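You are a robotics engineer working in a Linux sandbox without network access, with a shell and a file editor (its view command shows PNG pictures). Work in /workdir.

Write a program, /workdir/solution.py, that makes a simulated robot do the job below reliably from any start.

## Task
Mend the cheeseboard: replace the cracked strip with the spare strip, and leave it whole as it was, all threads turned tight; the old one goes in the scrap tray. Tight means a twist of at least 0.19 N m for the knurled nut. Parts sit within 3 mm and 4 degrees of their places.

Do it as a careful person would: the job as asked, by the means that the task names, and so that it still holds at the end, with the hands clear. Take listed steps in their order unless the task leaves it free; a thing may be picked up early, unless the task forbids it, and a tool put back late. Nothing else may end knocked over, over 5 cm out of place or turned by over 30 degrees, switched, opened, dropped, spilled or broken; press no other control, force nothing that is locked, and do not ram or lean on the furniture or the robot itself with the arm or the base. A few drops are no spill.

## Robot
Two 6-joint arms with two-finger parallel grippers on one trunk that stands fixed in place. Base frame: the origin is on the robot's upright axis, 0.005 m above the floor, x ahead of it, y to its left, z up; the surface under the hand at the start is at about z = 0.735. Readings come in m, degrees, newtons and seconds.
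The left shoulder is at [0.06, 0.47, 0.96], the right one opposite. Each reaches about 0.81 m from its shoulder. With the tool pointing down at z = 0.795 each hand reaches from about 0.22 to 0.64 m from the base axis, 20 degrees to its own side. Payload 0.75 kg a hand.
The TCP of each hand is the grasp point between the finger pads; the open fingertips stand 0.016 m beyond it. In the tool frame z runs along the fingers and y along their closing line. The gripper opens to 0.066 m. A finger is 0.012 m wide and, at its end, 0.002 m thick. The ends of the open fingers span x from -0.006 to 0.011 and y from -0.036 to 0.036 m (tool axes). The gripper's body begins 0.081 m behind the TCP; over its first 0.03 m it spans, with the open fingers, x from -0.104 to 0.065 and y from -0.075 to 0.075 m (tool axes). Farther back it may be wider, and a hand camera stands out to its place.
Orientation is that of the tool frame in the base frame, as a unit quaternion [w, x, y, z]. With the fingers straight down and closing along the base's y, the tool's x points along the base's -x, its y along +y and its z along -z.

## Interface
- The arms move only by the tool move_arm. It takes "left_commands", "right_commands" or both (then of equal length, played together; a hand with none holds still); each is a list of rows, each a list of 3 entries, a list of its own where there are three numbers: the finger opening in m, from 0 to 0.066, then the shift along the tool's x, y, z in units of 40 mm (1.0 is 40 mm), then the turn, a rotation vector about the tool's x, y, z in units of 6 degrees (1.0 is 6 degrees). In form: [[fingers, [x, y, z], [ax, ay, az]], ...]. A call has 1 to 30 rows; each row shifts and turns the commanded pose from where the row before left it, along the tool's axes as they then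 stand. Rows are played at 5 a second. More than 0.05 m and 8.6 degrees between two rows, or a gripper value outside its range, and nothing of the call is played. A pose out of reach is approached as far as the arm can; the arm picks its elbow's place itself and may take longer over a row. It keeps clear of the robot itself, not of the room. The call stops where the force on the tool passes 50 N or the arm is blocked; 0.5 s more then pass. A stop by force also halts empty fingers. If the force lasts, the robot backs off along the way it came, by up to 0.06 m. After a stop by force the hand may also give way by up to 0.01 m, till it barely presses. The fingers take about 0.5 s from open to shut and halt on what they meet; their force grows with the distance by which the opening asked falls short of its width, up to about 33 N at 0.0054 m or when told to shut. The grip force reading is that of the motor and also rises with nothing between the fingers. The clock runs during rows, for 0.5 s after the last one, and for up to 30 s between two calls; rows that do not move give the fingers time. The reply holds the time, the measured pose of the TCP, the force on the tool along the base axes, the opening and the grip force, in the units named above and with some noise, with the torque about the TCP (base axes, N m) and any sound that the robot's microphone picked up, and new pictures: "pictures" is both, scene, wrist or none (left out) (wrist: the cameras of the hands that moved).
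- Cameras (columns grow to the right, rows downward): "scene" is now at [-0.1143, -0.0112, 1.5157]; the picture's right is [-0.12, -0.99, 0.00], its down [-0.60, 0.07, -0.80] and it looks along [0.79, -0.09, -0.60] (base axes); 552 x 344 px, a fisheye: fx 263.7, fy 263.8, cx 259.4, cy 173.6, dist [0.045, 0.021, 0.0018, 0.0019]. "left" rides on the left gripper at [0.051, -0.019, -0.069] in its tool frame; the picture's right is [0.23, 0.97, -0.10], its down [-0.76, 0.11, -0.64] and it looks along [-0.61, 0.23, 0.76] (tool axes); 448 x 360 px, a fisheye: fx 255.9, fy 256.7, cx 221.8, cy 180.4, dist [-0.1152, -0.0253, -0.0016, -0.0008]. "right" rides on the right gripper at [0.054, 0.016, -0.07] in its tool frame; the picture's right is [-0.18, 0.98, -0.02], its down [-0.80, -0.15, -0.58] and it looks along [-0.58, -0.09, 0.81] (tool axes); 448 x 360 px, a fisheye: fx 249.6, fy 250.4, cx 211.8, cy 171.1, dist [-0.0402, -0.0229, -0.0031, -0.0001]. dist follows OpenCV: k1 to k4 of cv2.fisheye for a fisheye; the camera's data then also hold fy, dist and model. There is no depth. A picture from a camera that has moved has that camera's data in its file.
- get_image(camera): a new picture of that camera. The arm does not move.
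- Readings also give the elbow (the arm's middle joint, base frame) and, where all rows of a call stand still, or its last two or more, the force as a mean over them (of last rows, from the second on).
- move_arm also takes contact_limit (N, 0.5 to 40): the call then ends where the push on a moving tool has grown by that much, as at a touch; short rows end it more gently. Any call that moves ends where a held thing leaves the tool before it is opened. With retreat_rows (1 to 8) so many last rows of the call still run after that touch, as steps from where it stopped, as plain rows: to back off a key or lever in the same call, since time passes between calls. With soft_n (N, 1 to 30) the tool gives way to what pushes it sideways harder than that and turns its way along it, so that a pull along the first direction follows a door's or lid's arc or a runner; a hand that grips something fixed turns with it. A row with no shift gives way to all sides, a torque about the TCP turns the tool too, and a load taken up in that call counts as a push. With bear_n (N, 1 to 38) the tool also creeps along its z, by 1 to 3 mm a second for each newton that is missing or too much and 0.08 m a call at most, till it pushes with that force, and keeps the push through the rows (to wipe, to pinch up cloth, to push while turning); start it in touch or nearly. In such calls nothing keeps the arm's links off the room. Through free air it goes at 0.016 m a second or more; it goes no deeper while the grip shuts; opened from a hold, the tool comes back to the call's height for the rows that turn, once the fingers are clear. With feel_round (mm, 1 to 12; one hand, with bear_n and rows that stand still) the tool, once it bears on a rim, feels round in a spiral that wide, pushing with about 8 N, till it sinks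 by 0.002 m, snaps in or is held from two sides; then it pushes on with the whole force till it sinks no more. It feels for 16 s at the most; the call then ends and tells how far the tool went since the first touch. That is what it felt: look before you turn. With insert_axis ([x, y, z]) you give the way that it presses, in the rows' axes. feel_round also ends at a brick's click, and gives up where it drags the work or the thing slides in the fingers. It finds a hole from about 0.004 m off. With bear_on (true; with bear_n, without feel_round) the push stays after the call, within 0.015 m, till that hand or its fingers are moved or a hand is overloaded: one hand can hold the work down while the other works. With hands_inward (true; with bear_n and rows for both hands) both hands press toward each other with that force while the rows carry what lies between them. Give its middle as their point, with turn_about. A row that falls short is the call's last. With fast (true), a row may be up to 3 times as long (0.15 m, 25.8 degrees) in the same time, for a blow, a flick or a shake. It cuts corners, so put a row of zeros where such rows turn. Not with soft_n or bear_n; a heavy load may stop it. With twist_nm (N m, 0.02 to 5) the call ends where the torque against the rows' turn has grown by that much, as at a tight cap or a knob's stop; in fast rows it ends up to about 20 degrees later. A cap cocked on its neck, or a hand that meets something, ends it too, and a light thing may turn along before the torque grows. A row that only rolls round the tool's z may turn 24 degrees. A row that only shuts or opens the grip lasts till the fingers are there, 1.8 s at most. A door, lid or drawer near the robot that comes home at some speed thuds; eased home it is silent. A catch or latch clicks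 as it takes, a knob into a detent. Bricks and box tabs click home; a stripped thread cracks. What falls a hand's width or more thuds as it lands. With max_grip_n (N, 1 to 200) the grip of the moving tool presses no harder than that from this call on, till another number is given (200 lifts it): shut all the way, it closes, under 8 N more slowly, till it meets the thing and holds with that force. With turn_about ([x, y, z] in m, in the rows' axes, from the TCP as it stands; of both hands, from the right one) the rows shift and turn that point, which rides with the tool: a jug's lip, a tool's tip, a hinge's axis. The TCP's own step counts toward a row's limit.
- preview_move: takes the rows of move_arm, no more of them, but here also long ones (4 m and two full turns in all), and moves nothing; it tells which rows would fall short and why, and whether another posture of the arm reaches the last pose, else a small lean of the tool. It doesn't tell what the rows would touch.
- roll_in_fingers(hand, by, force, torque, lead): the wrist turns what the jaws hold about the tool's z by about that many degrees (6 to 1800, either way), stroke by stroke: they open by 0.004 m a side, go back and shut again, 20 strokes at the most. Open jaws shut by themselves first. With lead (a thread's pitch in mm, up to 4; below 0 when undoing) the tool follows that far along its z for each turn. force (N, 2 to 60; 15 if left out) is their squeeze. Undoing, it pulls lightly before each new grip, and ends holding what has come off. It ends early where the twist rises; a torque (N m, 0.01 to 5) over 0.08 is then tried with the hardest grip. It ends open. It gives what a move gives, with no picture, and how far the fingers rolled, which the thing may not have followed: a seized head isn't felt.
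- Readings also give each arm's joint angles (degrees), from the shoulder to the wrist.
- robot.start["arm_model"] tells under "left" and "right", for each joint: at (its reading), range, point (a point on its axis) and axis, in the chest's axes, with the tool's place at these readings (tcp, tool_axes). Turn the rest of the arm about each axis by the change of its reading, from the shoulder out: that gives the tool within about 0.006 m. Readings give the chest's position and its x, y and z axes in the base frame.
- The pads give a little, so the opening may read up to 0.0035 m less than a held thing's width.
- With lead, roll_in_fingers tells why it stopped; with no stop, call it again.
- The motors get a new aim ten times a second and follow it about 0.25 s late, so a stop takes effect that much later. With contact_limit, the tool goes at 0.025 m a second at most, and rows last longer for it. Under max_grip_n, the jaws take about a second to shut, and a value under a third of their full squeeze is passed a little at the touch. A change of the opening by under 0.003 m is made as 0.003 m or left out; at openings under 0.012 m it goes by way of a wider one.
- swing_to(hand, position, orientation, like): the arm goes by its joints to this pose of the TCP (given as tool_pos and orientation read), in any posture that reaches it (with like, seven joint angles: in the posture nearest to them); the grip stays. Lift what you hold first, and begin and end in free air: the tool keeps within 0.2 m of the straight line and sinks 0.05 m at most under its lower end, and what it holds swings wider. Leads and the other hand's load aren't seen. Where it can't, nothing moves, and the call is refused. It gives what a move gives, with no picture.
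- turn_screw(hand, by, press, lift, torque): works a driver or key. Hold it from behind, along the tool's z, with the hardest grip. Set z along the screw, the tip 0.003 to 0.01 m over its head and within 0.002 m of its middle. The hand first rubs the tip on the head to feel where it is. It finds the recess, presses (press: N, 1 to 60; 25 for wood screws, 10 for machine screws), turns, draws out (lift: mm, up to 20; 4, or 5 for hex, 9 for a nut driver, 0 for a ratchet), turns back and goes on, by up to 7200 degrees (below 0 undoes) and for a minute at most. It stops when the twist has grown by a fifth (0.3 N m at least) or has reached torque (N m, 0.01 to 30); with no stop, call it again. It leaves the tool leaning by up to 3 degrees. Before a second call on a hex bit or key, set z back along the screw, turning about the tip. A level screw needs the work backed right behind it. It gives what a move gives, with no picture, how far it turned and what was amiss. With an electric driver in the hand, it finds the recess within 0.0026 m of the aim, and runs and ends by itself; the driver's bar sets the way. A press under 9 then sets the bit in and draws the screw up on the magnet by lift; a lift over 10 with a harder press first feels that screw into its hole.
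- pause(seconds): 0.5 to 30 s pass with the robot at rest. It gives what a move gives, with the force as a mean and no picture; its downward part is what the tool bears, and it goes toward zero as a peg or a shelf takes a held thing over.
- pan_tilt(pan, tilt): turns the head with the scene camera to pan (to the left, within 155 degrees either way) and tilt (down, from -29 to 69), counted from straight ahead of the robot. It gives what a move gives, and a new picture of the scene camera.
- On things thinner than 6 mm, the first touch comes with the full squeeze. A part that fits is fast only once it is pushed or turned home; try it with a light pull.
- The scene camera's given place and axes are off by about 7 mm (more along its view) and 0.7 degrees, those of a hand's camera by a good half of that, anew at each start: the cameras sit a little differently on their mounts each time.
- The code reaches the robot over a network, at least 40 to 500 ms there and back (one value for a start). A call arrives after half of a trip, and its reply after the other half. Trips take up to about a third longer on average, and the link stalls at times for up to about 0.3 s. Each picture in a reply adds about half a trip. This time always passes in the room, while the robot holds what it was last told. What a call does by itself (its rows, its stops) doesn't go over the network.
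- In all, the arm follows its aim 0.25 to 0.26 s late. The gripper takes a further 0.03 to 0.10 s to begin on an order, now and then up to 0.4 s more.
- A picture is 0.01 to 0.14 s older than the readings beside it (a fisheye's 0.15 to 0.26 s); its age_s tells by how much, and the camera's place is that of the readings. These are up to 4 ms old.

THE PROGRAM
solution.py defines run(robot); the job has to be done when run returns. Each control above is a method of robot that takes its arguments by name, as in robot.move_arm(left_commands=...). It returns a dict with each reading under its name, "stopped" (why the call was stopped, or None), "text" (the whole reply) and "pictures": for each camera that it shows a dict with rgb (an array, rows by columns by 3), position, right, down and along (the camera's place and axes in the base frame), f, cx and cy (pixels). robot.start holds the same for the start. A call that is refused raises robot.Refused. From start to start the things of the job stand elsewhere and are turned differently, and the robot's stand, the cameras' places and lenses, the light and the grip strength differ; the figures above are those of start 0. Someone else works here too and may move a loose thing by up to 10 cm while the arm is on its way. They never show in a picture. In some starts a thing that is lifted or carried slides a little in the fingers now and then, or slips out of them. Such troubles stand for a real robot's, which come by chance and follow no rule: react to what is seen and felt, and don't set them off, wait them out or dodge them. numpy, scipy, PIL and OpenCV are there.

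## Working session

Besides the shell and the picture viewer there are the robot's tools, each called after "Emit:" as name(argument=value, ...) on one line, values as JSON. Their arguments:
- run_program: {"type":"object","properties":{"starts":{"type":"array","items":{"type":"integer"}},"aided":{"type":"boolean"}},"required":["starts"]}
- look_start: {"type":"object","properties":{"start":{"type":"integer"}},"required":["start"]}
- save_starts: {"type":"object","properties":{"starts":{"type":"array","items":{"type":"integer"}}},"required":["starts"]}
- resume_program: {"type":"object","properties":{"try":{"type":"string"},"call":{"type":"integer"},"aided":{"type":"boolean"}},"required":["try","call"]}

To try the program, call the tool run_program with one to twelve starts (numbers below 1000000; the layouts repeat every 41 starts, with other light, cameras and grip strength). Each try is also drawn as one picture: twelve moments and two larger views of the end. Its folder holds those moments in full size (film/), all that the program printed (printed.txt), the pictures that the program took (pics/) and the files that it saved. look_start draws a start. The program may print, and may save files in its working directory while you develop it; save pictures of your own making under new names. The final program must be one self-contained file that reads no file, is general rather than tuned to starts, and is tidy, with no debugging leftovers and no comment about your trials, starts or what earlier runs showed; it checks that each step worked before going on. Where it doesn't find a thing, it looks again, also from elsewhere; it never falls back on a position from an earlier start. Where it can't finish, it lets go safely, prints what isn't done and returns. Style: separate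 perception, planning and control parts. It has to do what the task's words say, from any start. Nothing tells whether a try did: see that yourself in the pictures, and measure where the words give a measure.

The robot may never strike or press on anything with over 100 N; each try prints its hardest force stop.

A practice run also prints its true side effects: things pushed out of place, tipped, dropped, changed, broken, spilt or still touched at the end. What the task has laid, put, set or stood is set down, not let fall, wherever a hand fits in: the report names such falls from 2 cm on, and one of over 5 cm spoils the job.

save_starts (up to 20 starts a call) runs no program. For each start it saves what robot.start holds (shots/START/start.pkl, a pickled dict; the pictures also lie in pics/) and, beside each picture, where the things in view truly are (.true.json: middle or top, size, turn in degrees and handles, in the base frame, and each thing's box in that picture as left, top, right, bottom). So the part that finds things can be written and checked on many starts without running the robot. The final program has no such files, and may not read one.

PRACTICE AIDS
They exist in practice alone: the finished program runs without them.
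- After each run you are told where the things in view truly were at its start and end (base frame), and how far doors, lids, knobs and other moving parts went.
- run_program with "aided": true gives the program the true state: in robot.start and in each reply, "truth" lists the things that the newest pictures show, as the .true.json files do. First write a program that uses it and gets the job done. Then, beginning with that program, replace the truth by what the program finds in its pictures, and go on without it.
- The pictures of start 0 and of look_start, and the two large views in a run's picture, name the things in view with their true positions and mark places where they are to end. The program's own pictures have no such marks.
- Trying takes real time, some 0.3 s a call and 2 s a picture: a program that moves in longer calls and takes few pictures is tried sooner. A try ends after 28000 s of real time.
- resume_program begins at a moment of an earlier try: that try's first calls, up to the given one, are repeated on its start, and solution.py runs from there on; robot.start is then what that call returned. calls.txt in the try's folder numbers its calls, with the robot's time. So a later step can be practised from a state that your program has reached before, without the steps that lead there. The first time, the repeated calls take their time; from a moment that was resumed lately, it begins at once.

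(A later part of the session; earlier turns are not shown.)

```bash
cd /workdir && sed -n 1,400p src/b_see.py
```

```text
from a_geo import *


# ======================================================================================
# Perception: shapes. All of them share one scale factor, which is estimated.
# ======================================================================================

LENGTH, THICKNESS = 220 * MM, 22 * MM
HEIGHT = {"cracked": 40 * MM, "spare": 40 * MM, "maple": 26 * MM, "handle": 44 * MM,
          "near nut": 15 * MM, "far nut": 15 * MM}
ROD_X, ROD_TOP, ROD_RADIUS = 75 * MM, 204.5 * MM, 3 * MM
NUT_RADIUS, PITCH, THREAD = 12.4 * MM, 1.04 * MM, 6.5 * MM
TIGHT = 0.19
MAT_HALF, MAT_TOP = 140 * MM, 9 * MM
TRAY_HALF, TRAY_RIM = (135 * MM, 60 * MM), 40 * MM
LEVEL = {"tray": 4 * MM, "cradle": 13 * MM, "mat": MAT_TOP, "bench": 0.0}
# The middle of each part's top in the whole board, whose x runs from the near to the far rod.
SEAT = {"cracked": (0, 0, 124 * MM), "spare": (0, 0, 124 * MM), "maple": (0, 0, 150 * MM),
        "handle": (0, 0, 194 * MM), "near nut": (-ROD_X, 0, 209 * MM), "far nut": (ROD_X, 0, 209 * MM)}


def segment(a, b, count):
    a, b = np.array(a, float), np.array(b, float)
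    share = (np.arange(count) + 0.7) / (count + 0.4)
    return np.hstack([a + share[:, None] * (b - a), np.tile(unit(b - a), (count, 1))])


def circle(x, z, radius, count):
    a = np.arange(count) * 2 * np.pi / count
    return np.c_[x + radius * np.cos(a), radius * np.sin(a), z + 0 * a, -np.sin(a), np.cos(a), 0 * a]


class Block:
    """A box. Its edges are rows of a point and a direction."""

    def __init__(self, low, high, step=4 * MM):
        self.low, self.high = np.array(low, float), np.array(high, float)
        ends = np.array([self.low, self.high])
        lines = []
        for axis in range(3):
            for corner in ((0, 0, 0), (0, 0, 1), (0, 1, 0), (0, 1, 1)):
                a = ends[np.roll(corner, axis), range(3)]
                span = self.high[axis] - self.low[axis]
                lines.append(segment(a, a + span * np.eye(3)[axis], max(1, int(span / step))))
        self.lines = np.vstack(lines)

    def edges(self, eye):
        return self.lines

    def hides(self, eye, points):
        ray = eye - points + 1e-12
        t0, t1 = (self.low + 1e-6 - points) / ray, (self.high - 1e-6 - points) / ray
        enter, leave = np.minimum(t0, t1).max(1), np.maximum(t0, t1).min(1)
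        return (leave > np.maximum(enter, 0.01)) & (enter < 1)


class Drum:
    """An upright cylinder on the x axis."""

    def __init__(self, x, radius, low, high, count):
        self.x, self.radius, self.low, self.high = x, radius, low, high
        self.rim = circle(x, high, radius, count)

    def edges(self, eye):
        bearing = np.arctan2(eye[1], eye[0] - self.x)
        opening = np.arccos(min(1, self.radius / np.hypot(eye[1], eye[0] - self.x)))
        lines = [self.rim]
        for a in (bearing - opening, bearing + opening) if opening > 1 else ():
            x, y = self.x + self.radius * np.cos(a), self.radius * np.sin(a)
            lines.append(segment((x, y, self.low), (x, y, self.high), int((self.high - self.low) / (4 * MM))))
        return np.vstack(lines)

    def hides(self, eye, points):
        ray, p = eye - points + 1e-12, points[:, :2] - (self.x, 0)
        a, b = (ray[:, :2] ** 2).sum(1), (p * ray[:, :2]).sum(1)
        square = b * b - a * ((p * p).sum(1) - (self.radius - 1e-5) ** 2)
        root = np.sqrt(np.maximum(square, 0))
        t0, t1 = (self.low - points[:, 2]) / ray[:, 2], (self.high - 1e-6 - points[:, 2]) / ray[:, 2]
        enter = np.maximum((-b - root) / a, np.minimum(t0, t1))
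        leave = np.minimum((-b + root) / a, np.maximum(t0, t1))
        return (square > 0) & (leave > np.maximum(enter, 0.005)) & (enter < 1)


class Marks:
    """Edges that hide nothing, such as the rim of a bore."""

    def __init__(self, *lines):
        self.lines = np.vstack(lines)

    def edges(self, eye):
        return self.lines

    def hides(self, eye, points):
        return np.zeros(len(points), bool)


def slab(half_x, half_y, low, high, step=4 * MM):
    return Block((-half_x, -half_y, low), (half_x, half_y, high), step)


def shape_of(name):
    """The solids of a thing. Loose parts have their origin on top, the rest on the bench."""
    if name.endswith("nut"):
        return [Drum(0, NUT_RADIUS, -10 * MM, 0, 36), Marks(circle(0, 0, 3.25 * MM, 12))]
    if name in HEIGHT:
        return [slab(LENGTH / 2, THICKNESS / 2, -HEIGHT[name], 0),
                Marks(*(circle(x, 0, 3.9 * MM, 12) for x in (-ROD_X, ROD_X)))]
    if name == "board":
        levels = np.array([14, 44, 58, 84]) * MM
        return ([slab(LENGTH / 2, THICKNESS / 2, a, b, 6 * MM) for a, b in zip(levels, levels[1:])]
                + [Drum(x, ROD_RADIUS, levels[-1], ROD_TOP - MM, 10) for x in (-ROD_X, ROD_X)])
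    if name == "cradle":
        rails = (((-100, 12, 14), (100, 27.3, 32)), ((-100, -27.3, 14), (100, -12, 32)),
                 ((111, -26.3, 14), (124, 26.3, 33)), ((-124, -26.3, 14), (-111, 26.3, 33)))
        return ([slab(130.5 * MM, 58.3 * MM, 2 * MM, 11.5 * MM, 6 * MM)]
                + [Block(np.array(a) * MM, np.array(b) * MM, 12 * MM) for a, b in rails])
    if name == "mat":
        return [slab(MAT_HALF, MAT_HALF, 0, MAT_TOP, 10 * MM)]
    x, y = TRAY_HALF
    corners = [(-x, -y, TRAY_RIM), (x, -y, TRAY_RIM), (x, y, TRAY_RIM), (-x, y, TRAY_RIM)]
    return [Marks(*(segment(corners[i - 1], corners[i], 24 if i % 2 else 12) for i in range(4)))]


def bounds_of(name):
    """Two corners of a box round a thing."""
    x, y, z = {"board": (LENGTH / 2, THICKNESS / 2, ROD_TOP), "cradle": (131 * MM, 59 * MM, 33 * MM),
               "mat": (MAT_HALF, MAT_HALF, MAT_TOP), "tray": (*TRAY_HALF, TRAY_RIM)
               }.get(name, (NUT_RADIUS, NUT_RADIUS, 0) if name.endswith("nut") else (LENGTH / 2, THICKNESS / 2, 0))
    return np.array([(-x, -y, -HEIGHT.get(name, 0)), (x, y, z)])


def size_of(name, face=0):
    """Length, width and height of a part that has rolled over by so many quarter turns."""
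    return np.ptp(bounds_of(name), axis=0)[[0, 2, 1] if face % 2 else [0, 1, 2]]


def lying(name, face, scale):
    """The pose of a resting thing over the point of the ground under its middle."""
    if name not in HEIGHT:
        return np.eye(4)
    return shift(z=size_of(name, face)[2] * scale / 2) @ turn(x=face * np.pi / 2) @ shift(z=HEIGHT[name] * scale / 2)


# Corners of a finger in the tool's frame, with y counted from half the opening.
FINGER = np.array([[0.8, -0.1, 16], [10.2, -0.1, 16], [10.2, 2.5, 16], [18.6, 19.9, -25], [-23, 6.4, -50],
                   [22, 27, -42], [24, 60, -50], [24, 60, -85], [-28, 8, -85], [-28, 8, -64],
                   [26, 6, -50]]) * MM
OWN_BASE = Block((-0.3, -0.7, 0.74), (0.165, 0.7, 0.835), 1.0)


def finger_corners(opening):
    return [(FINGER + (0, opening / 2, 0)) * (1, sign, 1) for sign in (-1, 1)]


def finger_edges(opening):
    return np.vstack([segment(c[i], c[j], count) for c in finger_corners(opening)
                      for i, j, count in ((0, 4, 20), (0, 1, 3), (2, 3, 16))])


# ======================================================================================
# Perception: pictures
# ======================================================================================

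def sample(image, uv):
    """Values of an image at an array of pixel places."""
    grid = uv.reshape(len(uv), -1, 2).astype(np.float32)
    return cv2.remap(image, grid, None, cv2.INTER_LINEAR).reshape(uv.shape[:-1] + image.shape[2:])


def doubled(normal):
    """Pixel directions with their angle doubled, so that opposite ones are alike."""
    return np.c_[normal[:, 0] ** 2 - normal[:, 1] ** 2, 2 * normal[:, 0] * normal[:, 1]]


def balanced(normal):
    """Weighted edge directions, in which the few short edges of a long thing count for more."""
    wanted = doubled(normal)
    weight = 1 / (np.maximum(wanted @ wanted.T, 0).mean(1) + 0.15)
    return wanted * (weight / weight.sum())[:, None]


class Picture:
    """One fisheye picture with its lens data."""

    def __init__(self, camera, data):
        self.camera, self.rgb = camera, data["rgb"]
        self.focal = np.array([data["f"], data["fy"]])
        self.centre = np.array([data["cx"], data["cy"]])
        self.dist = np.array(data["dist"])
        axes = np.array([data["right"], data["down"], data["along"]]).T
        self.stated = pose(Rotation.from_matrix(axes).as_matrix(), data["position"])
        gain = 200 / max(np.percentile(self.rgb.max(2), 85), 40)
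        self.smooth = cv2.GaussianBlur(self.rgb.astype(np.float32) * np.float32(gain), (0, 0), 0.7)
        lit = (cv2.blur(self.rgb.max(2), (15, 15)) > 10).astype(np.float32)
        self.usable = cv2.erode(lit, np.ones((21, 21)))
        self.usable[:4] = self.usable[-4:] = self.usable[:, :4] = self.usable[:, -4:] = 0

    def project(self, points):
        """Pixel places of points given in the camera's frame."""
        radius = np.hypot(points[..., 0], points[..., 1]) + 1e-12
        angle = np.arctan2(radius, points[..., 2])
        bend = np.polyval([*self.dist[::-1], 1], np.minimum(angle, 1.15) ** 2)
        return points[..., :2] * (angle * bend / radius)[..., None] * self.focal + self.centre

    def shows(self, uv):
        return sample(self.usable, uv) > 0.99

    def rays(self):
        """The line of sight of every second pixel."""
        rows, columns = np.mgrid[0.5:self.rgb.shape[0]:2, 0.5:self.rgb.shape[1]:2]
        flat = (np.dstack([columns, rows]) - self.centre) / self.focal
        angles = np.linspace(0, 1.5, 200)
        radii = angles * np.polyval([*self.dist[::-1], 1], np.minimum(angles, 1.15) ** 2)
        angle = np.interp(np.linalg.norm(flat, axis=2), radii, angles)[..., None]
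        return np.dstack([unit(flat) * np.sin(angle), np.cos(angle)])

    def covered_by(self, solids):
        """A mask of what some solids cover. Each comes with the way from the camera's frame into its own."""
        rays = self.rays()
        mask = np.zeros(rays.shape[:2], np.uint8)
        for back, solid in solids:
            mask |= solid.hides(back[:3, 3], apply(back, 2 * rays.reshape(-1, 3))).reshape(mask.shape)
        return cv2.dilate(cv2.resize(mask, self.usable.shape[::-1]), np.ones((7, 7))) > 0

    def mask_fingers(self, tool_in_camera, opening):
        mask = np.zeros(self.usable.shape, np.uint8)
        share = np.linspace(0, 1, 9)[:, None, None, None]
        for corners in finger_corners(opening):
            for group in ((0, 1, 2, 3, 4, 5, 10), (4, 5, 6, 7, 8, 9, 10)):
                c = corners[list(group)]
                filled = (c[None, :, None] * share + c[None, None] * (1 - share)).reshape(-1, 3)
                uv = self.project(apply(tool_in_camera, filled))
                cv2.fillConvexPoly(mask, cv2.convexHull(uv.round().astype(np.int32)), 1)
        self.usable[cv2.dilate(mask, np.ones((7, 7))) > 0] = 0

    def likeness(self, name, bench):
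        """Where the colour suits a thing, given some pixel places that mostly show the bench.

        The tray is red, wood and brass are warm, and the mat is pale and cooler than the bench.
        """
        red, green, blue = cv2.split(cv2.blur(self.smooth, (3, 3)) + 3)
        if name == "tray":
            return red > 1.7 * green
        if name != "mat":
            return (red > 1.25 * blue) & (red < 2.2 * green)
        warmth = red * red / (green * blue)
        usual = np.percentile(sample(warmth, bench), 65) if len(bench) else 0
        return (warmth < 0.7 * usual) & (green > 80)

    def edge_field(self):
        """Edge direction at each pixel, as a doubled angle with a length of up to one."""
        gx, gy = (cv2.Sobel(self.smooth, cv2.CV_32F, *d) / 8 for d in ((1, 0), (0, 1)))
        field = np.dstack([(gx * gx - gy * gy).sum(2), 2 * (gx * gy).sum(2)])
        return field * (self.usable / (np.linalg.norm(field, axis=2) + 100))[..., None]

    def edges_near(self, uv, normal, reach):
        """Offsets along each normal at which the colour changes most, and the size of that change."""
        steps = np.arange(-reach - 1, reach + 1.01, 0.5)
        line = uv[:, None] + steps[:, None] * normal[:, None]
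        along = (normal[:, ::-1] * (1, -1))[:, None]
        profile = np.mean([sample(self.smooth, line + k * along) for k in (-1.5, -0.5, 0.5, 1.5)], axis=0)
        change = np.linalg.norm(profile[:, 2:] - profile[:, :-2], axis=2)
        a, b, c = change[:, :-2], change[:, 1:-1], change[:, 2:]
        peak = (b > a) & (b >= c) & (b > 4) & self.shows(line[:, 2:-2])
        offset = steps[2:-2] + 0.25 * (a - c) / np.minimum(a - 2 * b + c, -1e-6)
        return np.where(peak, offset, 99), np.where(peak, b, 0)


# ======================================================================================
# Perception: the estimate of where everything is
# ======================================================================================

def spread(xy=0.0, z=0.0, tilt=0.0, yaw=0.0):
    """Standard deviations of a pose, from millimetres and degrees."""
    return np.array([xy * MM, xy * MM, z * MM, tilt * DEG, tilt * DEG, yaw * DEG]) + 1e-7


class Thing:
    """A rigid thing. It hangs from a parent frame by a scaled anchor and a fixed pose."""

    def __init__(self, name, parent, anchor, local):
        self.solids = shape_of(name)
        self.parent, self.anchor, self.local = parent, np.array(anchor, float), local


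class Filter:
    """A Kalman filter over the things' poses and the errors of the arms and cameras.

    Each picture is taken in by drawing the things' edges onto the edges found in it.
    """

    WOBBLE = spread(0.4, 0.4, 0.08, 0.08)
    EDGE_NOISE = 0.8

    def __init__(self, start):
        self.mean, self.cov, self.index = np.zeros(0), np.zeros((0, 0)), {}
        self.things, self.links, self.mount, self.q, self.q_seen, self.opening = {}, {}, {}, {}, {}, {}
        self.lost = set()
        self.assume("scale", [1], [0.05])
        self.assume("bench", [0.74], [0.008])
        self.assume("scene lens", np.zeros(6), spread(6, 10, 0.7, 0.7))
        for side in ("left", "right"):
            self.links[side] = Linkage(start, side)
            self.mount[side] = inverse(read_pose(start, side)) @ Picture(side, start["pictures"][side]).stated
            self.assume(side + " zero", np.zeros(6), np.array([0.5, 0.5, 0.7, 1.5, 2, 2]) * DEG)
            self.assume(side + " sag", np.zeros(6), np.array([1e-4, 0.05, 0.12, 0.4, 0.4, 1e-4]) * DEG)
            self.assume(side + " tool", (-2 * MM, 0, 0), np.full(3, 0.3 * MM))
            self.assume(side + " wobble", np.zeros(6), self.WOBBLE)
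            self.assume(side + " lens", np.zeros(6), spread(2.5, 5, 0.3, 0.3))
        self.read(start)
        self.q_seen = dict(self.q)

    def __getitem__(self, name):
        return self.mean[self.index[name]]

    @property
    def scale(self):
        return self["scale"][0]

    def assume(self, name, mean, sd):
        """Set a block of the state afresh."""
        if name not in self.index:
            self.index[name] = len(self.mean) + np.arange(len(mean))
            self.mean = np.pad(self.mean, (0, len(mean)))
            self.cov = np.pad(self.cov, (0, len(mean)))
        i = self.index[name]
        self.mean[i] = mean
        self.cov[i] = self.cov[:, i] = 0
        self.loosen(name, sd)

    def loosen(self, name, sd):
        i = self.index[name]
        self.cov[i, i] += np.square(sd)

    def put(self, name, parent, local, sd, anchor=(0, 0, 0)):
        self.things[name] = Thing(name, parent, anchor, local)
        self.assume(name, np.zeros(6), sd)
        self.lost.discard(name)

    def group(self, name):
        """A thing and all that rides on it."""
        return [name] + [rider for other, thing in self.things.items() if thing.parent == name
                         for rider in self.group(other)]

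    @property
    def known(self):
        missing = {rider for name in self.lost for rider in self.group(name)}
        return [name for name in self.things if name not in missing]

    def fork(self):
        """A copy on which a guess can be tried."""
        other = copy.copy(self)
        other.__dict__ = {key: copy.copy(value) for key, value in vars(self).items()}
        return other

    def adopt(self, other):
        vars(self).update(vars(other))

    def read(self, reply):
        for side, links in self.links.items():
            self.q[side] = links.solve(read_pose(reply, side))
            self.opening[side] = reply[side + "_grip_width"]

    def tool_at(self, side, q):
        """Where the tool truly is when its joints read q."""
        links = self.links[side]
        true = links.forward(q + self[side + " zero"] + self[side + " sag"] * links.loads(q))
        return true @ shift(*self[side + " tool"]) @ nudge(self[side + " wobble"])

    def joints_for(self, side, T):
        """The joint readings at which the tool truly is at T."""
        links = self.links[side]
        q = links.solve(T @ inverse(shift(*self[side + " tool"]) @ nudge(self[side + " wobble"]))) - self[side + " zero"]
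        return q - self[side + " sag"] * links.loads(q - self[side + " sag"] * links.loads(q))

    def pose(self, name):
        if name == "bench":
            return shift(z=self["bench"][0])
        if name in self.links:
            return self.tool_at(name, self.q[name])
        if name.endswith("lens"):
            camera = name.split()[0]
            holder = self.pose(camera) if camera in self.links else np.eye(4)
            return holder @ self.mount[camera] @ nudge(self[name])
        thing = self.things[name]
        return self.pose(thing.parent) @ shift(*thing.anchor * self.scale) @ thing.local @ nudge(self[name])

    def sized(self, name):
        return self.pose(name) @ np.diag([self.scale] * 3 + [1])

    def blocks_of(self, name):
        if name in self.links:
            return [name + part for part in (" zero", " sag", " tool", " wobble")]
        if name in self.things:
            return [name, "scale"] + self.blocks_of(self.things[name].parent)
        camera = name.split()[0]
        return [name] + (self.blocks_of(camera) if camera in self.links else [])

    def twists(self, name):
        """How a frame moves with each entry of the state, as twists in the base frame."""
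```

```bash
cd /workdir && sed -n 401,1000p src/b_see.py
```

```text
        out, back = np.zeros((6, len(self.mean))), inverse(self.pose(name))
        for i in np.unique(np.concatenate([self.index[b] for b in self.blocks_of(name)])):
            self.mean[i] += 1e-6
            D = self.pose(name) @ back
            self.mean[i] -= 1e-6
            out[:, i] = np.array([*D[:3, 3], D[2, 1], D[0, 2], D[1, 0]]) / 1e-6
        return out

    def outline(self, picture, names):
        """For each named thing, those of its edge points that the picture can show unmixed."""
        lens = self.pose(picture.camera + " lens")
        things = {name: self.things[name] for name in self.known}
        frames = {name: inverse(lens) @ self.sized(name) for name in things}
        backs = {name: np.linalg.inv(T) for name, T in frames.items()}
        edges = [np.vstack([s.edges(backs[name][:3, 3]) for s in thing.solids])
                 for name, thing in things.items()]
        owner = np.repeat(list(things), [len(e) for e in edges])
        points = np.vstack([apply(T, e[:, :3]) for T, e in zip(frames.values(), edges)])
        ways = unit(np.vstack([e[:, 3:] @ T[:3, :3].T for T, e in zip(frames.values(), edges)]))
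        uv = picture.project(points)
        slant = np.linalg.norm(np.cross(ways, unit(points)), axis=1)
        keep = np.flatnonzero(picture.shows(uv) & (points[:, 2] > 0.01) & (slant > 0.25))
        for name, thing in things.items():
            for solid in thing.solids:
                keep = keep[~solid.hides(backs[name][:3, 3], apply(backs[name], points[keep]))]
        points, ways, uv = points[keep], ways[keep], uv[keep]
        along = unit(picture.project(points + 1e-4 * ways) - uv)
        i, j = cKDTree(uv).query_pairs(7, output_type="ndarray").T
        gap = uv[j] - uv[i]
        mixed = ((np.abs(gap[:, 0] * along[i, 1] - gap[:, 1] * along[i, 0]) < 2.2)
                 & (np.abs((along[i] * along[j]).sum(1)) > 0.9)
                 & (np.linalg.norm(np.cross(points[j] - points[i], ways[i]), axis=1) > 13 * MM))
        keep = np.delete(keep, np.r_[i[mixed], j[mixed]])
        rows = np.vstack(edges)
        return {name: rows[keep[owner[keep] == name]] for name in names}

    def drawn(self, picture, outline):
        """Base frame points, pixel places and pixel normals of an outline."""
        back = inverse(self.pose(picture.camera + " lens"))
        points, ways = [], []
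        for name, rows in outline.items():
            T = self.pose(name)
            points.append(apply(T, rows[:, :3] * (self.scale if name in self.things else 1)))
            ways.append(rows[:, 3:] @ T[:3, :3].T)
        points, ways = np.vstack(points), np.vstack(ways)
        uv = picture.project(apply(back, points))
        along = unit(picture.project(apply(back, points + 1e-4 * ways)) - uv)
        return points, uv, along[:, ::-1] * (-1, 1)

    def slopes(self, picture, outline):
        """How each outline point moves in the picture with each entry of the state."""
        lens = picture.camera + " lens"
        back, lens_twists = inverse(self.pose(lens)), self.twists(lens)
        points, uv, _ = self.drawn(picture, outline)
        per_metre = np.stack([picture.project(apply(back, points + 1e-6 * e)) - uv for e in np.eye(3)], 2) / 1e-6
        per_twist = np.concatenate([per_metre, np.cross(points[:, None], per_metre)], 2)
        out, first = [], 0
        for name, rows in outline.items():
            own = slice(first, first + len(rows))
            first += len(rows)
            out.append(per_twist[own] @ (self.twists(name) - lens_twists))
            if name in self.things:
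                growth = rows[:, :3] @ self.pose(name)[:3, :3].T
                out[-1][:, :, self.index["scale"][0]] += (per_metre[own] * growth[:, None]).sum(2)
        return np.vstack(out)

    def root(self):
        """A matrix that turns unit normal draws into likely errors of the state."""
        values, vectors = np.linalg.eigh(self.cov)
        return (vectors * np.sqrt(np.maximum(values, 0)))[:, values > 1e-13]

    def rough_fit(self, picture, outline, root, wide):
        """Search the likely errors at random for the one that lays the outline on most edges."""
        _, uv, normal = self.drawn(picture, outline)
        moves = self.slopes(picture, outline) @ root
        some = slice(None, None, max(1, len(uv) // 160))
        uv, normal, moves = uv[some], normal[some], moves[some]
        _, sizes, modes = np.linalg.svd(np.einsum("nk,nkm->nm", normal, moves), full_matrices=False)
        sizes = sizes / np.sqrt(len(uv))
        if sizes[0] < 1.5:
            return np.zeros(root.shape[1])
        modes, sizes = modes[sizes > 0.5], sizes[sizes > 0.5]
        moves = (moves @ modes.T).reshape(-1, len(modes))
        wanted = doubled(normal).ravel()
        field = picture.edge_field()
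        fields = [cv2.GaussianBlur(field, (0, 0), b) * b for b in np.geomspace(np.clip(sizes[0] / 3, 1, 4), 1, 9)]
        random, results = np.random.default_rng(0), []
        for wide in (False, True, True, True) if wide else (False,):
            middle, cov = np.zeros(len(modes)), np.diag(np.where(wide, 1.5, np.minimum(1.5, (2 / sizes) ** 2)))
            for blurred in fields if wide else fields[-4:]:
                draws = random.multivariate_normal(middle, cov, 700)
                found = sample(blurred, uv + (draws @ moves.T).reshape(len(draws), -1, 2))
                score = found.reshape(len(draws), -1) @ wanted / len(uv) - 0.003 * (draws ** 2).sum(1)
                best = draws[np.argsort(-score)[:30]]
                middle, cov = best.mean(0), np.atleast_2d(np.cov(best.T)) * 1.4
            results.append((score.max(), middle))
        return max(results, key=lambda r: r[0])[1] @ modes

    def fit(self, picture, outline_of, wide=True):
        """Update the state from one picture."""
        prior, root = self.mean.copy(), self.root()
        outline = outline_of()
        if sum(map(len, outline.values())) < 10:
            return
        error = self.rough_fit(picture, outline, root, wide)
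        for gates in ((4, 4, 3, 3, 2, 2), (2, 1.5, 1.5, 1.2, 1.2)):
            self.mean = prior + root @ error
            outline = max(outline_of(), outline, key=lambda o: sum(map(len, o.values())) >= 10)
            _, uv, normal = self.drawn(picture, outline)
            slope = np.einsum("nk,nkm->nm", normal, self.slopes(picture, outline)) @ root
            offsets, sizes = picture.edges_near(uv, normal, 2 * gates[0])
            origin, rows = error, np.arange(len(uv))
            for gate in gates:
                miss = offsets - (slope @ (error - origin))[:, None]
                choice = (np.sqrt(sizes) * np.exp(-0.5 * (miss / gate) ** 2)).argmax(1)
                miss, size = miss[rows, choice], sizes[rows, choice]
                weight = size ** 2 / (size ** 2 + 100) / (1 + (miss / (0.6 * gate)) ** 2) ** 2 / self.EDGE_NOISE ** 2
                stiffness = slope.T * weight @ slope + np.eye(len(error))
                error = error + np.linalg.solve(stiffness, slope.T * weight @ miss - error)
        self.mean = prior + root @ error
        self.cov = root @ np.linalg.solve(stiffness, root.T)

    def fit_fingers(self, picture):
        """Find how a hand's camera sits from the outline of its own fingers."""
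        side = picture.camera
        rows = finger_edges(self.opening[side])

        def outline_of():
            return {side: rows[picture.shows(self.drawn(picture, {side: rows})[1])]}

        self.fit(picture, outline_of)

    def admit(self, picture):
        """Make a new picture ready for use."""
        camera = picture.camera
        if camera in self.links:
            self.fade_wobble(camera)
            picture.mask_fingers(inverse(self.pose(camera + " lens")) @ self.pose(camera), self.opening[camera])
        else:
            self.mount[camera] = picture.stated
        picture.usable[picture.covered_by([(self.pose(camera + " lens"), OWN_BASE)])] = 0

    def fade_wobble(self, side):
        """An arm's unexplained error is renewed as the arm travels."""
        kept = np.exp(-np.linalg.norm(self.q[side] - self.q_seen[side]) / 1.0 - 0.01)
        i = self.index[side + " wobble"]
        self.mean[i] *= kept
        self.cov[i] *= kept
        self.cov[:, i] *= kept
        self.loosen(side + " wobble", self.WOBBLE * np.sqrt(1 - kept ** 2))
        self.q_seen[side] = self.q[side]

    def observe(self, picture, names=None, wide=True):
        if self.known:
            self.fit(picture, lambda: self.outline(picture, names or self.known), wide)

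    def support(self, picture, name, least=25):
        """How well a picture bears out the edges of a thing and its riders, up to one; nan if too few are in view."""
        outline = self.outline(picture, self.group(name))
        if sum(map(len, outline.values())) < least:
            return np.nan
        _, uv, normal = self.drawn(picture, outline)
        found = sample(picture.edge_field(), uv[:, None] + np.array([-0.7, 0, 0.7])[:, None] * normal[:, None])
        return (found.mean(1) * balanced(normal)).sum()


class World(Filter):
    """The bench with the things of the job, and the search for those whose place isn't known."""

    LOOSE = "tray", "cradle", "mat", "spare"
    TILE = 0.16
    SLIDE = np.array([1 * MM, 0.05 * MM, 1 * MM, 0.3 * DEG, 1 * DEG, 0.2 * DEG])
    SURE, FAIR, POOR = 0.55, 0.35, 0.27

    def __init__(self, start):
        super().__init__(start)
        for name in self.LOOSE:
            self.put(name, "bench", turn(z=-np.pi / 2), spread())
        self.put("board", "cradle", np.eye(4), spread(0.3, 0.2, 0.05, 0.1))
        for name in ("cracked", "maple", "handle", "near nut", "far nut"):
            self.put(name, "board", np.eye(4), spread(0.2, 0.5 if name.endswith("nut") else 0.2, 0, 0.1), SEAT[name])
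        self.lost, self.fallen = set(self.LOOSE), set()

    def seat(self, name):
        return self.pose("board") @ shift(*np.array(SEAT[name]) * self.scale)

    def off_seat(self, name):
        return (inverse(self.seat(name)) @ self.pose(name))[:3, 3]

    def middle(self, name):
        return apply(self.pose(name), bounds_of(name).mean(0) * self.scale)

    def face(self, name):
        """By how many quarter turns a part has rolled over."""
        T = self.pose(name)
        return int(round(np.arctan2(T[2, 1], T[2, 2]) / (np.pi / 2))) % 4

    def ground(self, point):
        """What lies under a point."""
        for name in LEVEL:
            if name == "bench" or name not in self.lost and np.all(
                    np.abs(apply(inverse(self.pose(name)), point)[:2]) < bounds_of(name)[1, :2] * self.scale):
                return name

    def is_fitted(self, name):
        return self.things[name].parent == "board"

    def overlap(self, name):
        """How far a part has to rise from its seat to leave the rods."""
        return (ROD_TOP - SEAT[name][2] + HEIGHT[name]) * self.scale

    def lay(self, name, point, yaw, face, sd):
        """Note that a thing rests with its middle over a point. Its x axis is taken to point rightward."""
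        level = LEVEL[self.ground(point)] if name in HEIGHT else 0.0
        if np.sin(yaw) > 0:
            yaw, face = yaw + np.pi, -face
        self.put(name, "bench", shift(*point[:2]) @ turn(z=yaw) @ lying(name, face, self.scale),
                 sd[[0, 2, 1, 3, 5, 4]] if face % 2 else sd, (0, 0, level))

    def put_on_rods(self, name, rise=0.0):
        sd = spread(0.1, 0.5) if name.endswith("nut") else spread(0.6, 0.3, 0.05, 0.4)
        self.put(name, "board", shift(z=np.clip(rise, 0, THREAD * self.scale)), sd, SEAT[name])

    def lose(self, name, last=None):
        """Note that all that is known of a thing is roughly where it was."""
        last = last or self
        self.lay(name, last.middle(name), heading(last.pose(name)), 0, spread(15, 0, 0, 4))
        self.lost.add(name)

    def template(self, name, eye):
        """The edges of a thing and its riders that show from a point in its frame."""
        frames = {rider: inverse(self.pose(name)) @ self.sized(rider) for rider in self.group(name)}
        solids = [(T, np.linalg.inv(T), solid) for rider, T in frames.items() for solid in self.things[rider].solids]
        edges = [(T, solid.edges(apply(back, eye))) for T, back, solid in solids]
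        rows = np.vstack([np.hstack([apply(T, e[:, :3]), e[:, 3:] @ T[:3, :3].T]) for T, e in edges])
        rows = rows[::1 + len(rows) // 330]
        for _, back, solid in solids:
            rows = rows[~solid.hides(apply(back, eye), apply(back, rows[:, :3]))]
        return rows

    def colour_map(self, picture, name):
        """How well each pixel suits a thing's colour, and which pixels no other part covers."""
        back = inverse(self.pose(picture.camera + " lens"))
        free = ~picture.covered_by((np.linalg.inv(back @ self.sized(other)), solid) for other in self.known
                                   if other not in LEVEL for solid in self.things[other].solids)
        bench = picture.project(apply(back @ self.pose("bench"), np.mgrid[0.25:0.6:0.02, -0.3:0.6:0.02, :1].reshape(3, -1).T))
        suits = picture.likeness(name, bench[picture.shows(bench)])
        return np.where(free * picture.usable, suits, 0.5).astype(np.float32), free

    def candidates(self, picture, name, tiles):
        """Places at which a thing's edges and colour suit the picture, the best first, with the colour's share."""
        back, blur = inverse(self.pose(picture.camera + " lens")), 1.5 if picture.camera == "scene" else 2.5
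        colours, free = self.colour_map(picture, name)
        field = cv2.GaussianBlur(picture.edge_field() * free[..., None], (0, 0), blur) * blur
        span, found = 45 if name in ("cradle", "mat") else 90, []
        for tile, face in itertools.product(tiles, (0, 1) if name in self.fallen else (self.face(name),)):
            middle = np.array([*tile, self["bench"][0] + (MAT_TOP / 2 if name in HEIGHT else 0)])
            step = 1.3 * blur * np.linalg.norm(apply(back, middle)) / picture.focal[0]
            grid = np.arange(-self.TILE / 2, self.TILE / 2, max(step, 3 * MM))
            shifts = np.array(list(itertools.product(grid, grid, [0])))
            moves = (shifts @ back[:3, :3].T)[:, None]
            for yaw in (np.arange(-span, span, 180 if name.endswith("nut") and face == 0 else 3) - 89) * DEG:
                T = back @ shift(*middle) @ turn(z=yaw) @ lying(name, face, self.scale)
                rows = self.template(name, inverse(T)[:3, 3])
                points = apply(T, rows[:, :3])
                inner = 0.85 * points[::1 + len(points) // 24] + 0.15 * points.mean(0)
                colour = sample(colours, picture.project(inner + moves)).mean(1)
                some = np.flatnonzero(colour > (0.55 if name in ("mat", "tray") else 0.3))
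                if len(some):
                    along = unit(picture.project(points + 1e-4 * rows[:, 3:] @ T[:3, :3].T) - picture.project(points))
                    edges = sample(field, picture.project(points + moves[some])).reshape(len(some), -1)
                    weight = colour[some] ** (2 if name == "mat" else 0.5)
                    score = edges @ balanced(along[:, ::-1] * (-1, 1)).ravel() * weight
                    best = score.argmax()
                    found.append((score[best], weight[best], middle + shifts[some[best]], yaw, face))
        found.sort(key=lambda entry: -entry[0])
        return [entry[1:] for entry in found[:5] if entry[0] > 0.75 * found[0][0]]

    def guesses(self, picture, name, tiles, stays):
        """Copies of the estimate with a thing in one likely place each, and how much each is favoured."""
        if stays:
            trial = self.fork()
            trial.lost.discard(name)
            yield trial, 1.2
        if name in self.fallen and np.linalg.norm(self.off_seat(name)[:2]) < 10 * MM:
            trial = self.fork()
            trial.put_on_rods(name, THREAD * name.endswith("nut"))
            yield trial, 1.0
        places = self.candidates(picture, name, tiles)
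        for weight, point, yaw, face in places:
            trial = self.fork()
            trial.lay(name, point, yaw, face, spread(10, 1.5, 0.5, 2) if name in HEIGHT else spread(10, 0, 0, 2))
            yield trial, weight / max(place[0] for place in places)

    def find(self, picture, name, tiles=None, stays=False):
        """Search a picture for a thing, by default round its last place; tell whether it was found."""
        if tiles is None:
            tiles = self.middle(name)[:2] + np.array(list(itertools.product((-0.5, 0.5), repeat=2))) * self.TILE
        best, winner = 0.0, None
        for trial, favour in self.guesses(picture, name, tiles, stays):
            trial.observe(picture, trial.group(name), wide=False)
            support = trial.support(picture, name)
            if support > self.FAIR and support * favour > best:
                best, winner = support * favour, trial
        if winner:
            self.adopt(winner)
        return winner is not None

    def spot(self, picture):
        """Search a picture of the whole bench for the lost things; tell which ones now have a rough place."""
        trial = self.fork()
        trial.admit(picture)
        trial.observe(picture)
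        tiles = list(itertools.product(np.arange(0.27, 0.65, self.TILE), np.arange(-0.42, 0.6, self.TILE)))
        spotted = [name for name in self.things if name in self.lost and trial.find(picture, name, tiles)]
        for name in spotted:
            self.lose(name, trial)
        return spotted

    def drift(self):
        """Allow for the small shifts that any loose thing may have made since the last picture."""
        self.loosen("board", np.array([0.4 * MM, 0.4 * MM, 0, 0.08 * DEG, 0, 0.2 * DEG]))
        for name, thing in self.things.items():
            if thing.parent == "bench":
                self.loosen(name, spread(0.3, 0, 0, 0.07))
            elif thing.parent in self.links:
                self.loosen(name, self.SLIDE)

    def likeliest(self, picture, held):
        """The estimate after a picture, with a larger slide of the held part if that explains it better."""
        plain, slid = self.fork(), self.fork()
        plain.observe(picture)
        if held is None:
            return plain
        slid.loosen(held, 5 * self.SLIDE)
        slid.observe(picture, [held])
        slid.observe(picture)
        return slid if slid.support(picture, held) > plain.support(picture, held) + 0.05 else plain

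    def rise_under_pull(self, picture, name):
        """How far a held nut is above its seat, in a picture in which the board may hang from it."""
        trial = self.fork()
        trial.loosen("board", spread(0.7, 4, 1.3, 0.3))
        trial.admit(picture)
        trial.observe(picture)
        return trial.off_seat(name)[2]

    def take_in(self, picture, held, target):
        """Take in a hand's picture, and search it for near things that aren't where they were.

        Tell whether all of them were in their places; the target must be found.
        """
        self.admit(picture)
        self.drift()
        hand = self.pose(picture.camera)[:2, 3]
        places = {name: self.pose(name) for name in self.known if self.things[name].parent == "bench"
                  and (name == target or np.linalg.norm(self.middle(name)[:2] - hand) < 0.2)}
        trial, lost = self.likeliest(picture, held), set(self.lost)
        doubtful = [name for name in places if name != target and trial.support(picture, name, 45) < self.POOR]
        if target in lost or target and not trial.support(picture, target) > self.SURE:
            doubtful.insert(0, target)
        if doubtful:
            self.lost.update(doubtful)
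            self.adopt(self.likeliest(picture, held))
            missing = [name for name in doubtful if not self.find(picture, name, stays=name not in lost)]
            self.lost &= lost
            if target in missing:
                self.lose(target)
                raise Trouble(f"the {target} is not where it was")
        else:
            self.adopt(trial)
        return all(np.less(apart(T, self.pose(name)), (12 * MM, 5 * DEG)).all() for name, T in places.items())
```

```bash
cd /workdir && cat src/c_plan.py src/d_ctl.py
```

```text
from b_see import *


# ======================================================================================
# Planning
# ======================================================================================

PINCH = np.array([5.5, 0, 15]) * MM
DEPTH = {"cracked": 13 * MM, "spare": 13 * MM, "maple": 13 * MM, "handle": 10 * MM,
         "near nut": 7.5 * MM, "far nut": 7.5 * MM}
OPEN, WIDE_OPEN = 40 * MM, 64 * MM
DETOURS = np.array([0, 8, 20, 45, 90, 150]) * MM
SIGN = {"left": 1, "right": -1}


def grip_pose(azimuth, tilt, depth):
    """The tool's pose in the frame of a part. A positive tilt has the camera on top."""
    return shift(z=-depth) @ turn(z=azimuth) @ turn(y=-tilt) @ turn(x=np.pi) @ shift(*-PINCH)


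def rest_pose(side):
    """Where a hand waits, out of the other one's way and of the head's view."""
    return shift(0.28, 0.3 * SIGN[side], 1.1) @ grip_pose(-135 * DEG * SIGN[side], 0, 0)


def reaches(world, side, tool, rise):
    """Whether the arm has this pose, and the one above it, well within its range."""
    return all(world.links[side].allows(world.joints_for(side, shift(z=z) @ tool), 3 * DEG) for z in (0, rise))


def fitting_grip(world, name):
    """The most upright grip with which the left hand can take a strip along the rods."""
    for lean in range(0, 30, 2):
        grip = shift(x=min(4 + 1.25 * lean, 19) * MM) @ grip_pose(0, (12 + lean) * DEG, DEPTH[name])
        if reaches(world, "left", world.seat(name) @ grip, world.overlap(name) + 20 * MM):
            return grip
    raise Trouble(f"the seat of the {name} is out of reach")


class Strokes:
    """How the left hand turns a nut: its tilt, and the azimuths between which it can sweep."""

    def __init__(self, world, name):
        self.world, self.name, plans = world, name, []
        for tilt in np.arange(0, -49, -8) * DEG:
            first, before = None, None
            for azimuth in np.arange(-360, 361, 6) * DEG:
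                tool = world.seat(name) @ grip_pose(azimuth, tilt, DEPTH[name])
                q = world.joints_for("left", tool)
                if not reaches(world, "left", tool, 25 * MM):
                    first = None
                elif first is None or np.abs(q - before).max() > 30 * DEG:
                    first = azimuth
                elif azimuth - first > 50 * DEG:
                    plans.append((min(azimuth - first, 240 * DEG) * (1 + 0.6 * tilt), azimuth - first, tilt, first))
                before = q
        if not plans:
            raise Trouble(f"the {name} is out of reach")
        _, self.span, self.tilt, self.first = max(plans)
        self.middle, self.last = self.first + self.span / 2, self.first + self.span

    def tool(self, azimuth, rise):
        return self.world.seat(self.name) @ shift(z=rise) @ grip_pose(azimuth, self.tilt, DEPTH[self.name])

    def azimuth_of(self, tool):
        return self.middle + wrap(heading(inverse(self.world.seat(self.name)) @ tool) - self.middle)


def hand_points(opening=OPEN):
    """Points on the open fingers, the camera and the gripper's body."""
    share = np.linspace(0, 1, 7)[:, None, None]
    fingers = [(c[2] * share + c[3:6] * (1 - share)).reshape(-1, 3) for c in finger_corners(opening)]
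    boxes = (((-45, -75, -111), (65, 75, -81)), ((35, -32, -81), (67, 32, -55)), ((-104, -25, -135), (-60, 25, -92)))
    return np.vstack(fingers + [Block(np.array(a) * MM, np.array(b) * MM, 15 * MM).lines[:, :3] for a, b in boxes])


def part_points(world, name):
    return Block(*bounds_of(name), 10 * MM).lines[:, :3] * world.scale


def obstacles(world, but):
    """Boxes round the things and the robot's base, as the way into a frame and two corners."""
    boxes = [(inverse(world.pose(name)), *bounds_of(name) * world.scale) for name in world.things if name not in but]
    return boxes + [(np.eye(4), OWN_BASE.low, OWN_BASE.high)]


def clearance(points, boxes):
    gaps = []
    for back, low, high in boxes:
        local = apply(back, points)
        gaps.append(np.linalg.norm(local - np.clip(local, low, high), axis=1).min())
    return min(gaps)


def plan_line(world, side, start, goals, step=0.025):
    """Joint readings along straight lines through the goals, easing in at the end."""
    links, path = world.links[side], [world.joints_for(side, start)]
    for goal in goals:
        first, last = path[-1], world.joints_for(side, goal)
        distance, angle = apart(start, goal)[0], np.abs(last - first).max()
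        count = int(max(distance / step, angle / (8 * DEG))) + 1
        shares = list(np.arange(1, count + 1) / count)
        if goal is goals[-1] and (distance / count > 5 * MM or angle / count > 3 * DEG):
            shares[-1:] = [1 - 0.45 / count, 1 - 0.15 / count, 1]
        for share in shares:
            T = world.tool_at(side, first + share * (last - first))
            T[:3, 3] = start[:3, 3] + share * (goal[:3, 3] - start[:3, 3])
            path.append(world.joints_for(side, T))
        start = goal
    if not all(links.allows(q, -4 * DEG) for q in path) or np.abs(np.diff(path, axis=0)).max() > 45 * DEG:
        raise Trouble(f"the {side} arm cannot follow a path")
    return path[1:]


def plan_way(world, side, goal, held):
    """The lowest way up, across and down that keeps the hand and its load clear of everything."""
    start, points, boxes = world.pose(side), hand_points(), obstacles(world, (held,))
    if held:
        points = np.vstack([points, apply(inverse(start) @ world.pose(held), part_points(world, held))])
    level = max(start[2, 3], goal[2, 3])
    ups, overs = ([shift(z=z - T[2, 3]) @ T for z in np.unique([T[2, 3], *(level + DETOURS)])] for T in (start, goal))
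    routes = [route for up, over in sorted(itertools.product(ups, overs), key=lambda e: e[0][2, 3] + e[1][2, 3])
              for route in ([up, over], [up, pose(up, (up[0, 3], *over[1:3, 3])), over])]
    best, way = 0.5, None
    for route in routes:
        try:
            tools = [world.tool_at(side, q) for q in plan_line(world, side, route[0], route[1:])]
        except Trouble:
            continue
        ease = min(clearance(apply(T, points), boxes)
                   / min(20 * MM, *(10 * MM + 0.1 * np.linalg.norm((T - end)[:3, 3]) for end in (start, goal)))
                   for T in tools)
        if ease > best:
            best, way = ease, route
        if best >= 1:
            break
    if way is None:
        raise Trouble(f"the {side} hand has no clear way")
    return [T for T in way if min(apart(T, start)[0], apart(T, goal)[0]) > MM] + [goal]


def roomiest(world, name, options, ground, enough):
    """Of some resting poses, each with a grip for each arm, the first that has the most room."""
    boxes, hand, part = obstacles(world, (name, ground)), hand_points(), part_points(world, name)

    def room(option):
        rest, grips = option
        points = np.vstack([part] + [apply(grip, hand) for grip in grips.values()])
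        return min(clearance(apply(rest, points), boxes), enough)

    def feasible(side, tool):
        elbow, wrist, _ = world.links[side].frames(world.joints_for(side, tool))
        forearm = np.linspace(elbow[:3, 3], wrist[:3, 3], 20)
        return reaches(world, side, tool, 75 * MM) and clearance(forearm, boxes) > 45 * MM

    for rest, grips in sorted(options, key=room, reverse=True):
        if room((rest, grips)) < 4 * MM:
            break
        if all(feasible(side, rest @ grip) for side, grip in grips.items()):
            return rest, grips
    raise Trouble(f"there is no room for the {name}")


def plan_parking(world, name, grip, face):
    """Where on the mat a held part can wait."""
    mat, scale = world.pose("mat"), world.scale
    if name.endswith("nut"):
        places = [(x, y, yaw) for x in (-115, 115, -80, 80) for y in range(25, -116, -14) for yaw in range(0, 360, 30)]
    else:
        places = [(x, y, yaw) for yaw in (0, 180) for y in (*range(40, -121, -5), *range(50, 121, 10))
                  for x in (0, 25, -25, 45, -45)]
    rests = [mat @ shift(x * MM * scale, y * MM * scale, MAT_TOP * scale) @ turn(z=yaw * DEG) @ lying(name, face, scale)
             for x, y, yaw in places]
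    return roomiest(world, name, [(rest, {"left": grip}) for rest in rests], "mat", 16 * MM)[0]


def plan_relay(world, name, grip, face):
    """Where on the bench the left hand can leave a strip for the right hand."""
    grips = {"left": grip, "right": free_grips(world, "right", name, face)[0]}
    rests = [world.pose("cradle") @ shift(x * MM, y * MM) @ turn(z=yaw * DEG) @ lying(name, face, world.scale)
             for yaw in (0, -10, 10) for x in range(-50, 300, 20) for y in range(-90, -156 + 2 * abs(yaw), -5)]
    rests = sorted((rest for rest in rests if abs(rest[1, 3]) < 0.15), key=lambda rest: abs(rest[1, 3]) // 0.04)
    return roomiest(world, name, [(rest, grips) for rest in rests], None, 20 * MM)[0]


def plan_scrap(world, side, name, grip, face):
    """How a held strip goes into the tray."""
    floor = world.pose("tray") @ shift(z=LEVEL["tray"] * world.scale)
    rests = [floor @ shift(x * MM, y * MM) @ turn(z=yaw) @ lying(name, face, world.scale)
             for y in (0, 12, -12) for x in (0, 8, -8) for yaw in (0, np.pi)]
    rests.sort(key=lambda rest: apart(rest, world.pose(name))[1].round(2))
    return roomiest(world, name, [(rest, {side: grip}) for rest in rests], "tray", 10 * MM)[0]


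def free_grips(world, side, name, face):
    """Grips from above on a part that rests on some face, the best first."""
    top = inverse(lying(name, face, world.scale)) @ shift(z=size_of(name, face)[2] * world.scale)
    if name.endswith("nut"):
        return [top @ grip_pose(azimuth * DEG, tilt * DEG, NUT_RADIUS if face % 2 else DEPTH[name])
                for tilt in (0, 20, -20, 40) for azimuth in range(0, 360, 180 if face % 2 else 15)]
    azimuths = (0, np.pi)[::SIGN[side]]
    return [top @ turn(z=azimuth) @ shift(x=along * MM) @ grip_pose(0, tilt * DEG, DEPTH[name])
            for along in (-12, 20, -45, 45) for azimuth in azimuths for tilt in (25, 10, 40, -10, -30)]


def plan_grip(world, side, name, grips):
    """Of some grips on a part that stands free, the first that has room."""
    rest = world.pose(name)
    if name.endswith("nut"):
        grips = sorted(grips, key=lambda grip: np.abs(world.joints_for(side, rest @ grip)[[3, 5]]).sum())
    ground = world.ground(world.middle(name))
    return roomiest(world, name, [(rest, {side: grip}) for grip in grips], ground, 16 * MM)[1][side]


def plan_views(world, side, point):
    """Poses from which a hand's camera looks down on a point, each from another side."""
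    boxes, hand, home = obstacles(world, world.group(side)), hand_points(WIDE_OPEN), rest_pose(side)[:2, 3]
    for azimuth, tilt, height in ((-95, 22, 0.29), (-170, 0, 0.2), (-130, 15, 0.29), (-225, -10, 0.29)):
        aslant = turn(z=SIGN[side] * azimuth * DEG) @ shift(x=height * np.tan((22 - tilt) * DEG), z=height)
        view = shift(*point[:2]) @ world.pose("bench") @ aslant @ grip_pose(0, tilt * DEG, 0)
        for share in np.arange(0, 1, 0.1):
            tool = shift(*share * (home - view[:2, 3])) @ view
            if reaches(world, side, tool, 0) and clearance(apply(tool, hand), boxes) > 40 * MM:
                yield tool
                break
from c_plan import *


# ======================================================================================
# Control
# ======================================================================================

class Arm:
    """Moves one tool to true poses, making up for the friction in each joint."""

    def __init__(self, robot, world, side):
        self.robot, self.world, self.side = robot, world, side
        self.links = world.links[side]
        self.reply = robot.start
        self.command = read_pose(robot.start, side)
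        self.fingers = 0.066
        self.offset = np.zeros(6)

    @property
    def q(self):
        return self.world.q[self.side]

    @property
    def pose(self):
        return self.world.pose(self.side)

    @property
    def opening(self):
        return self.world.opening[self.side]

    def lead(self, q, way):
        """How far the aim has to lead each joint to keep it moving one way."""
        load = self.links.loads(q)[1]
        sag = np.array([0, 0.45 - 0.13 * load, -0.2, 0, 0, 0])
        friction = np.array([0.14, 0.55 + 0.07 * abs(load), 0.33, 0.16, 0.2, 0.2])
        return self.offset + (sag + way * friction) * DEG

    def play(self, commands, **options):
        """Send commanded poses as rows of move_arm; tell whether they ran without a stop."""
        rows = []
        for goal in commands:
            start = self.command
            distance, angle = apart(start, goal)
            count = int(max(distance / 0.048, angle / (8.4 * DEG)) / (3 if options.get("fast") else 1)) + 1
            for k in range(count):
                new = between(start, goal, (k + 1) / count)
                step, self.command = inverse(self.command) @ new, new
                rows.append([float(self.fingers), (step[:3, 3] / 0.04).round(7).tolist(),
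                             (rotvec(step) / (6 * DEG)).round(7).tolist()])
        for first in range(0, len(rows), 30):
            self.reply = self.robot.move_arm(**{self.side + "_commands": rows[first:first + 30]}, **options)
            self.world.read(self.reply)
            if self.reply["stopped"]:
                self.command = self.links.forward(self.q)
                return False
        return True

    def track(self, path, learn=0.7, **options):
        """Lead the joints through a list of joint readings."""
        commands, aim, at, way = [], self.links.solve(self.command), self.q, np.zeros(6)
        for q in path:
            moving = np.abs(q - at) > 0.03 * DEG
            way = np.where(moving, np.sign(q - at), way)
            at = np.where(moving | (way * (q - at) > 0), q, at)
            aim = np.where(way != 0, at + self.lead(q, way), aim)
            commands.append(self.links.forward(aim))
        for command in commands[::-1]:
            distance, angle = apart(command, commands[-1])
            if distance > 15 * MM or angle > 0.3 * DEG:
                break
            command[:3, :3] = commands[-1][:3, :3]
        done = self.play(commands, **options)
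        if done:
            self.offset += learn * np.abs(way) * (at - self.q)
        return done

    def move(self, *goals, step=0.025, **options):
        return self.track(plan_line(self.world, self.side, self.pose, goals, step), **options)

    def hop(self, goal, learn):
        target, *above = (self.world.joints_for(self.side, shift(z=z * MM) @ goal) for z in (0, 12, 8, 5, 2.5))
        way = np.where(target - above[0] > -0.05 * DEG, 1, -1)
        self.track([above[0] - 0.4 * DEG * way] * 2 + [above[0] - 0.15 * DEG * way, *above, target], learn)

    def slide(self, *steps, **options):
        return self.play([shift(*step) @ self.command for step in steps], **options)

    def grip(self, opening, **options):
        self.fingers = opening
        self.play([self.command], **options)
```

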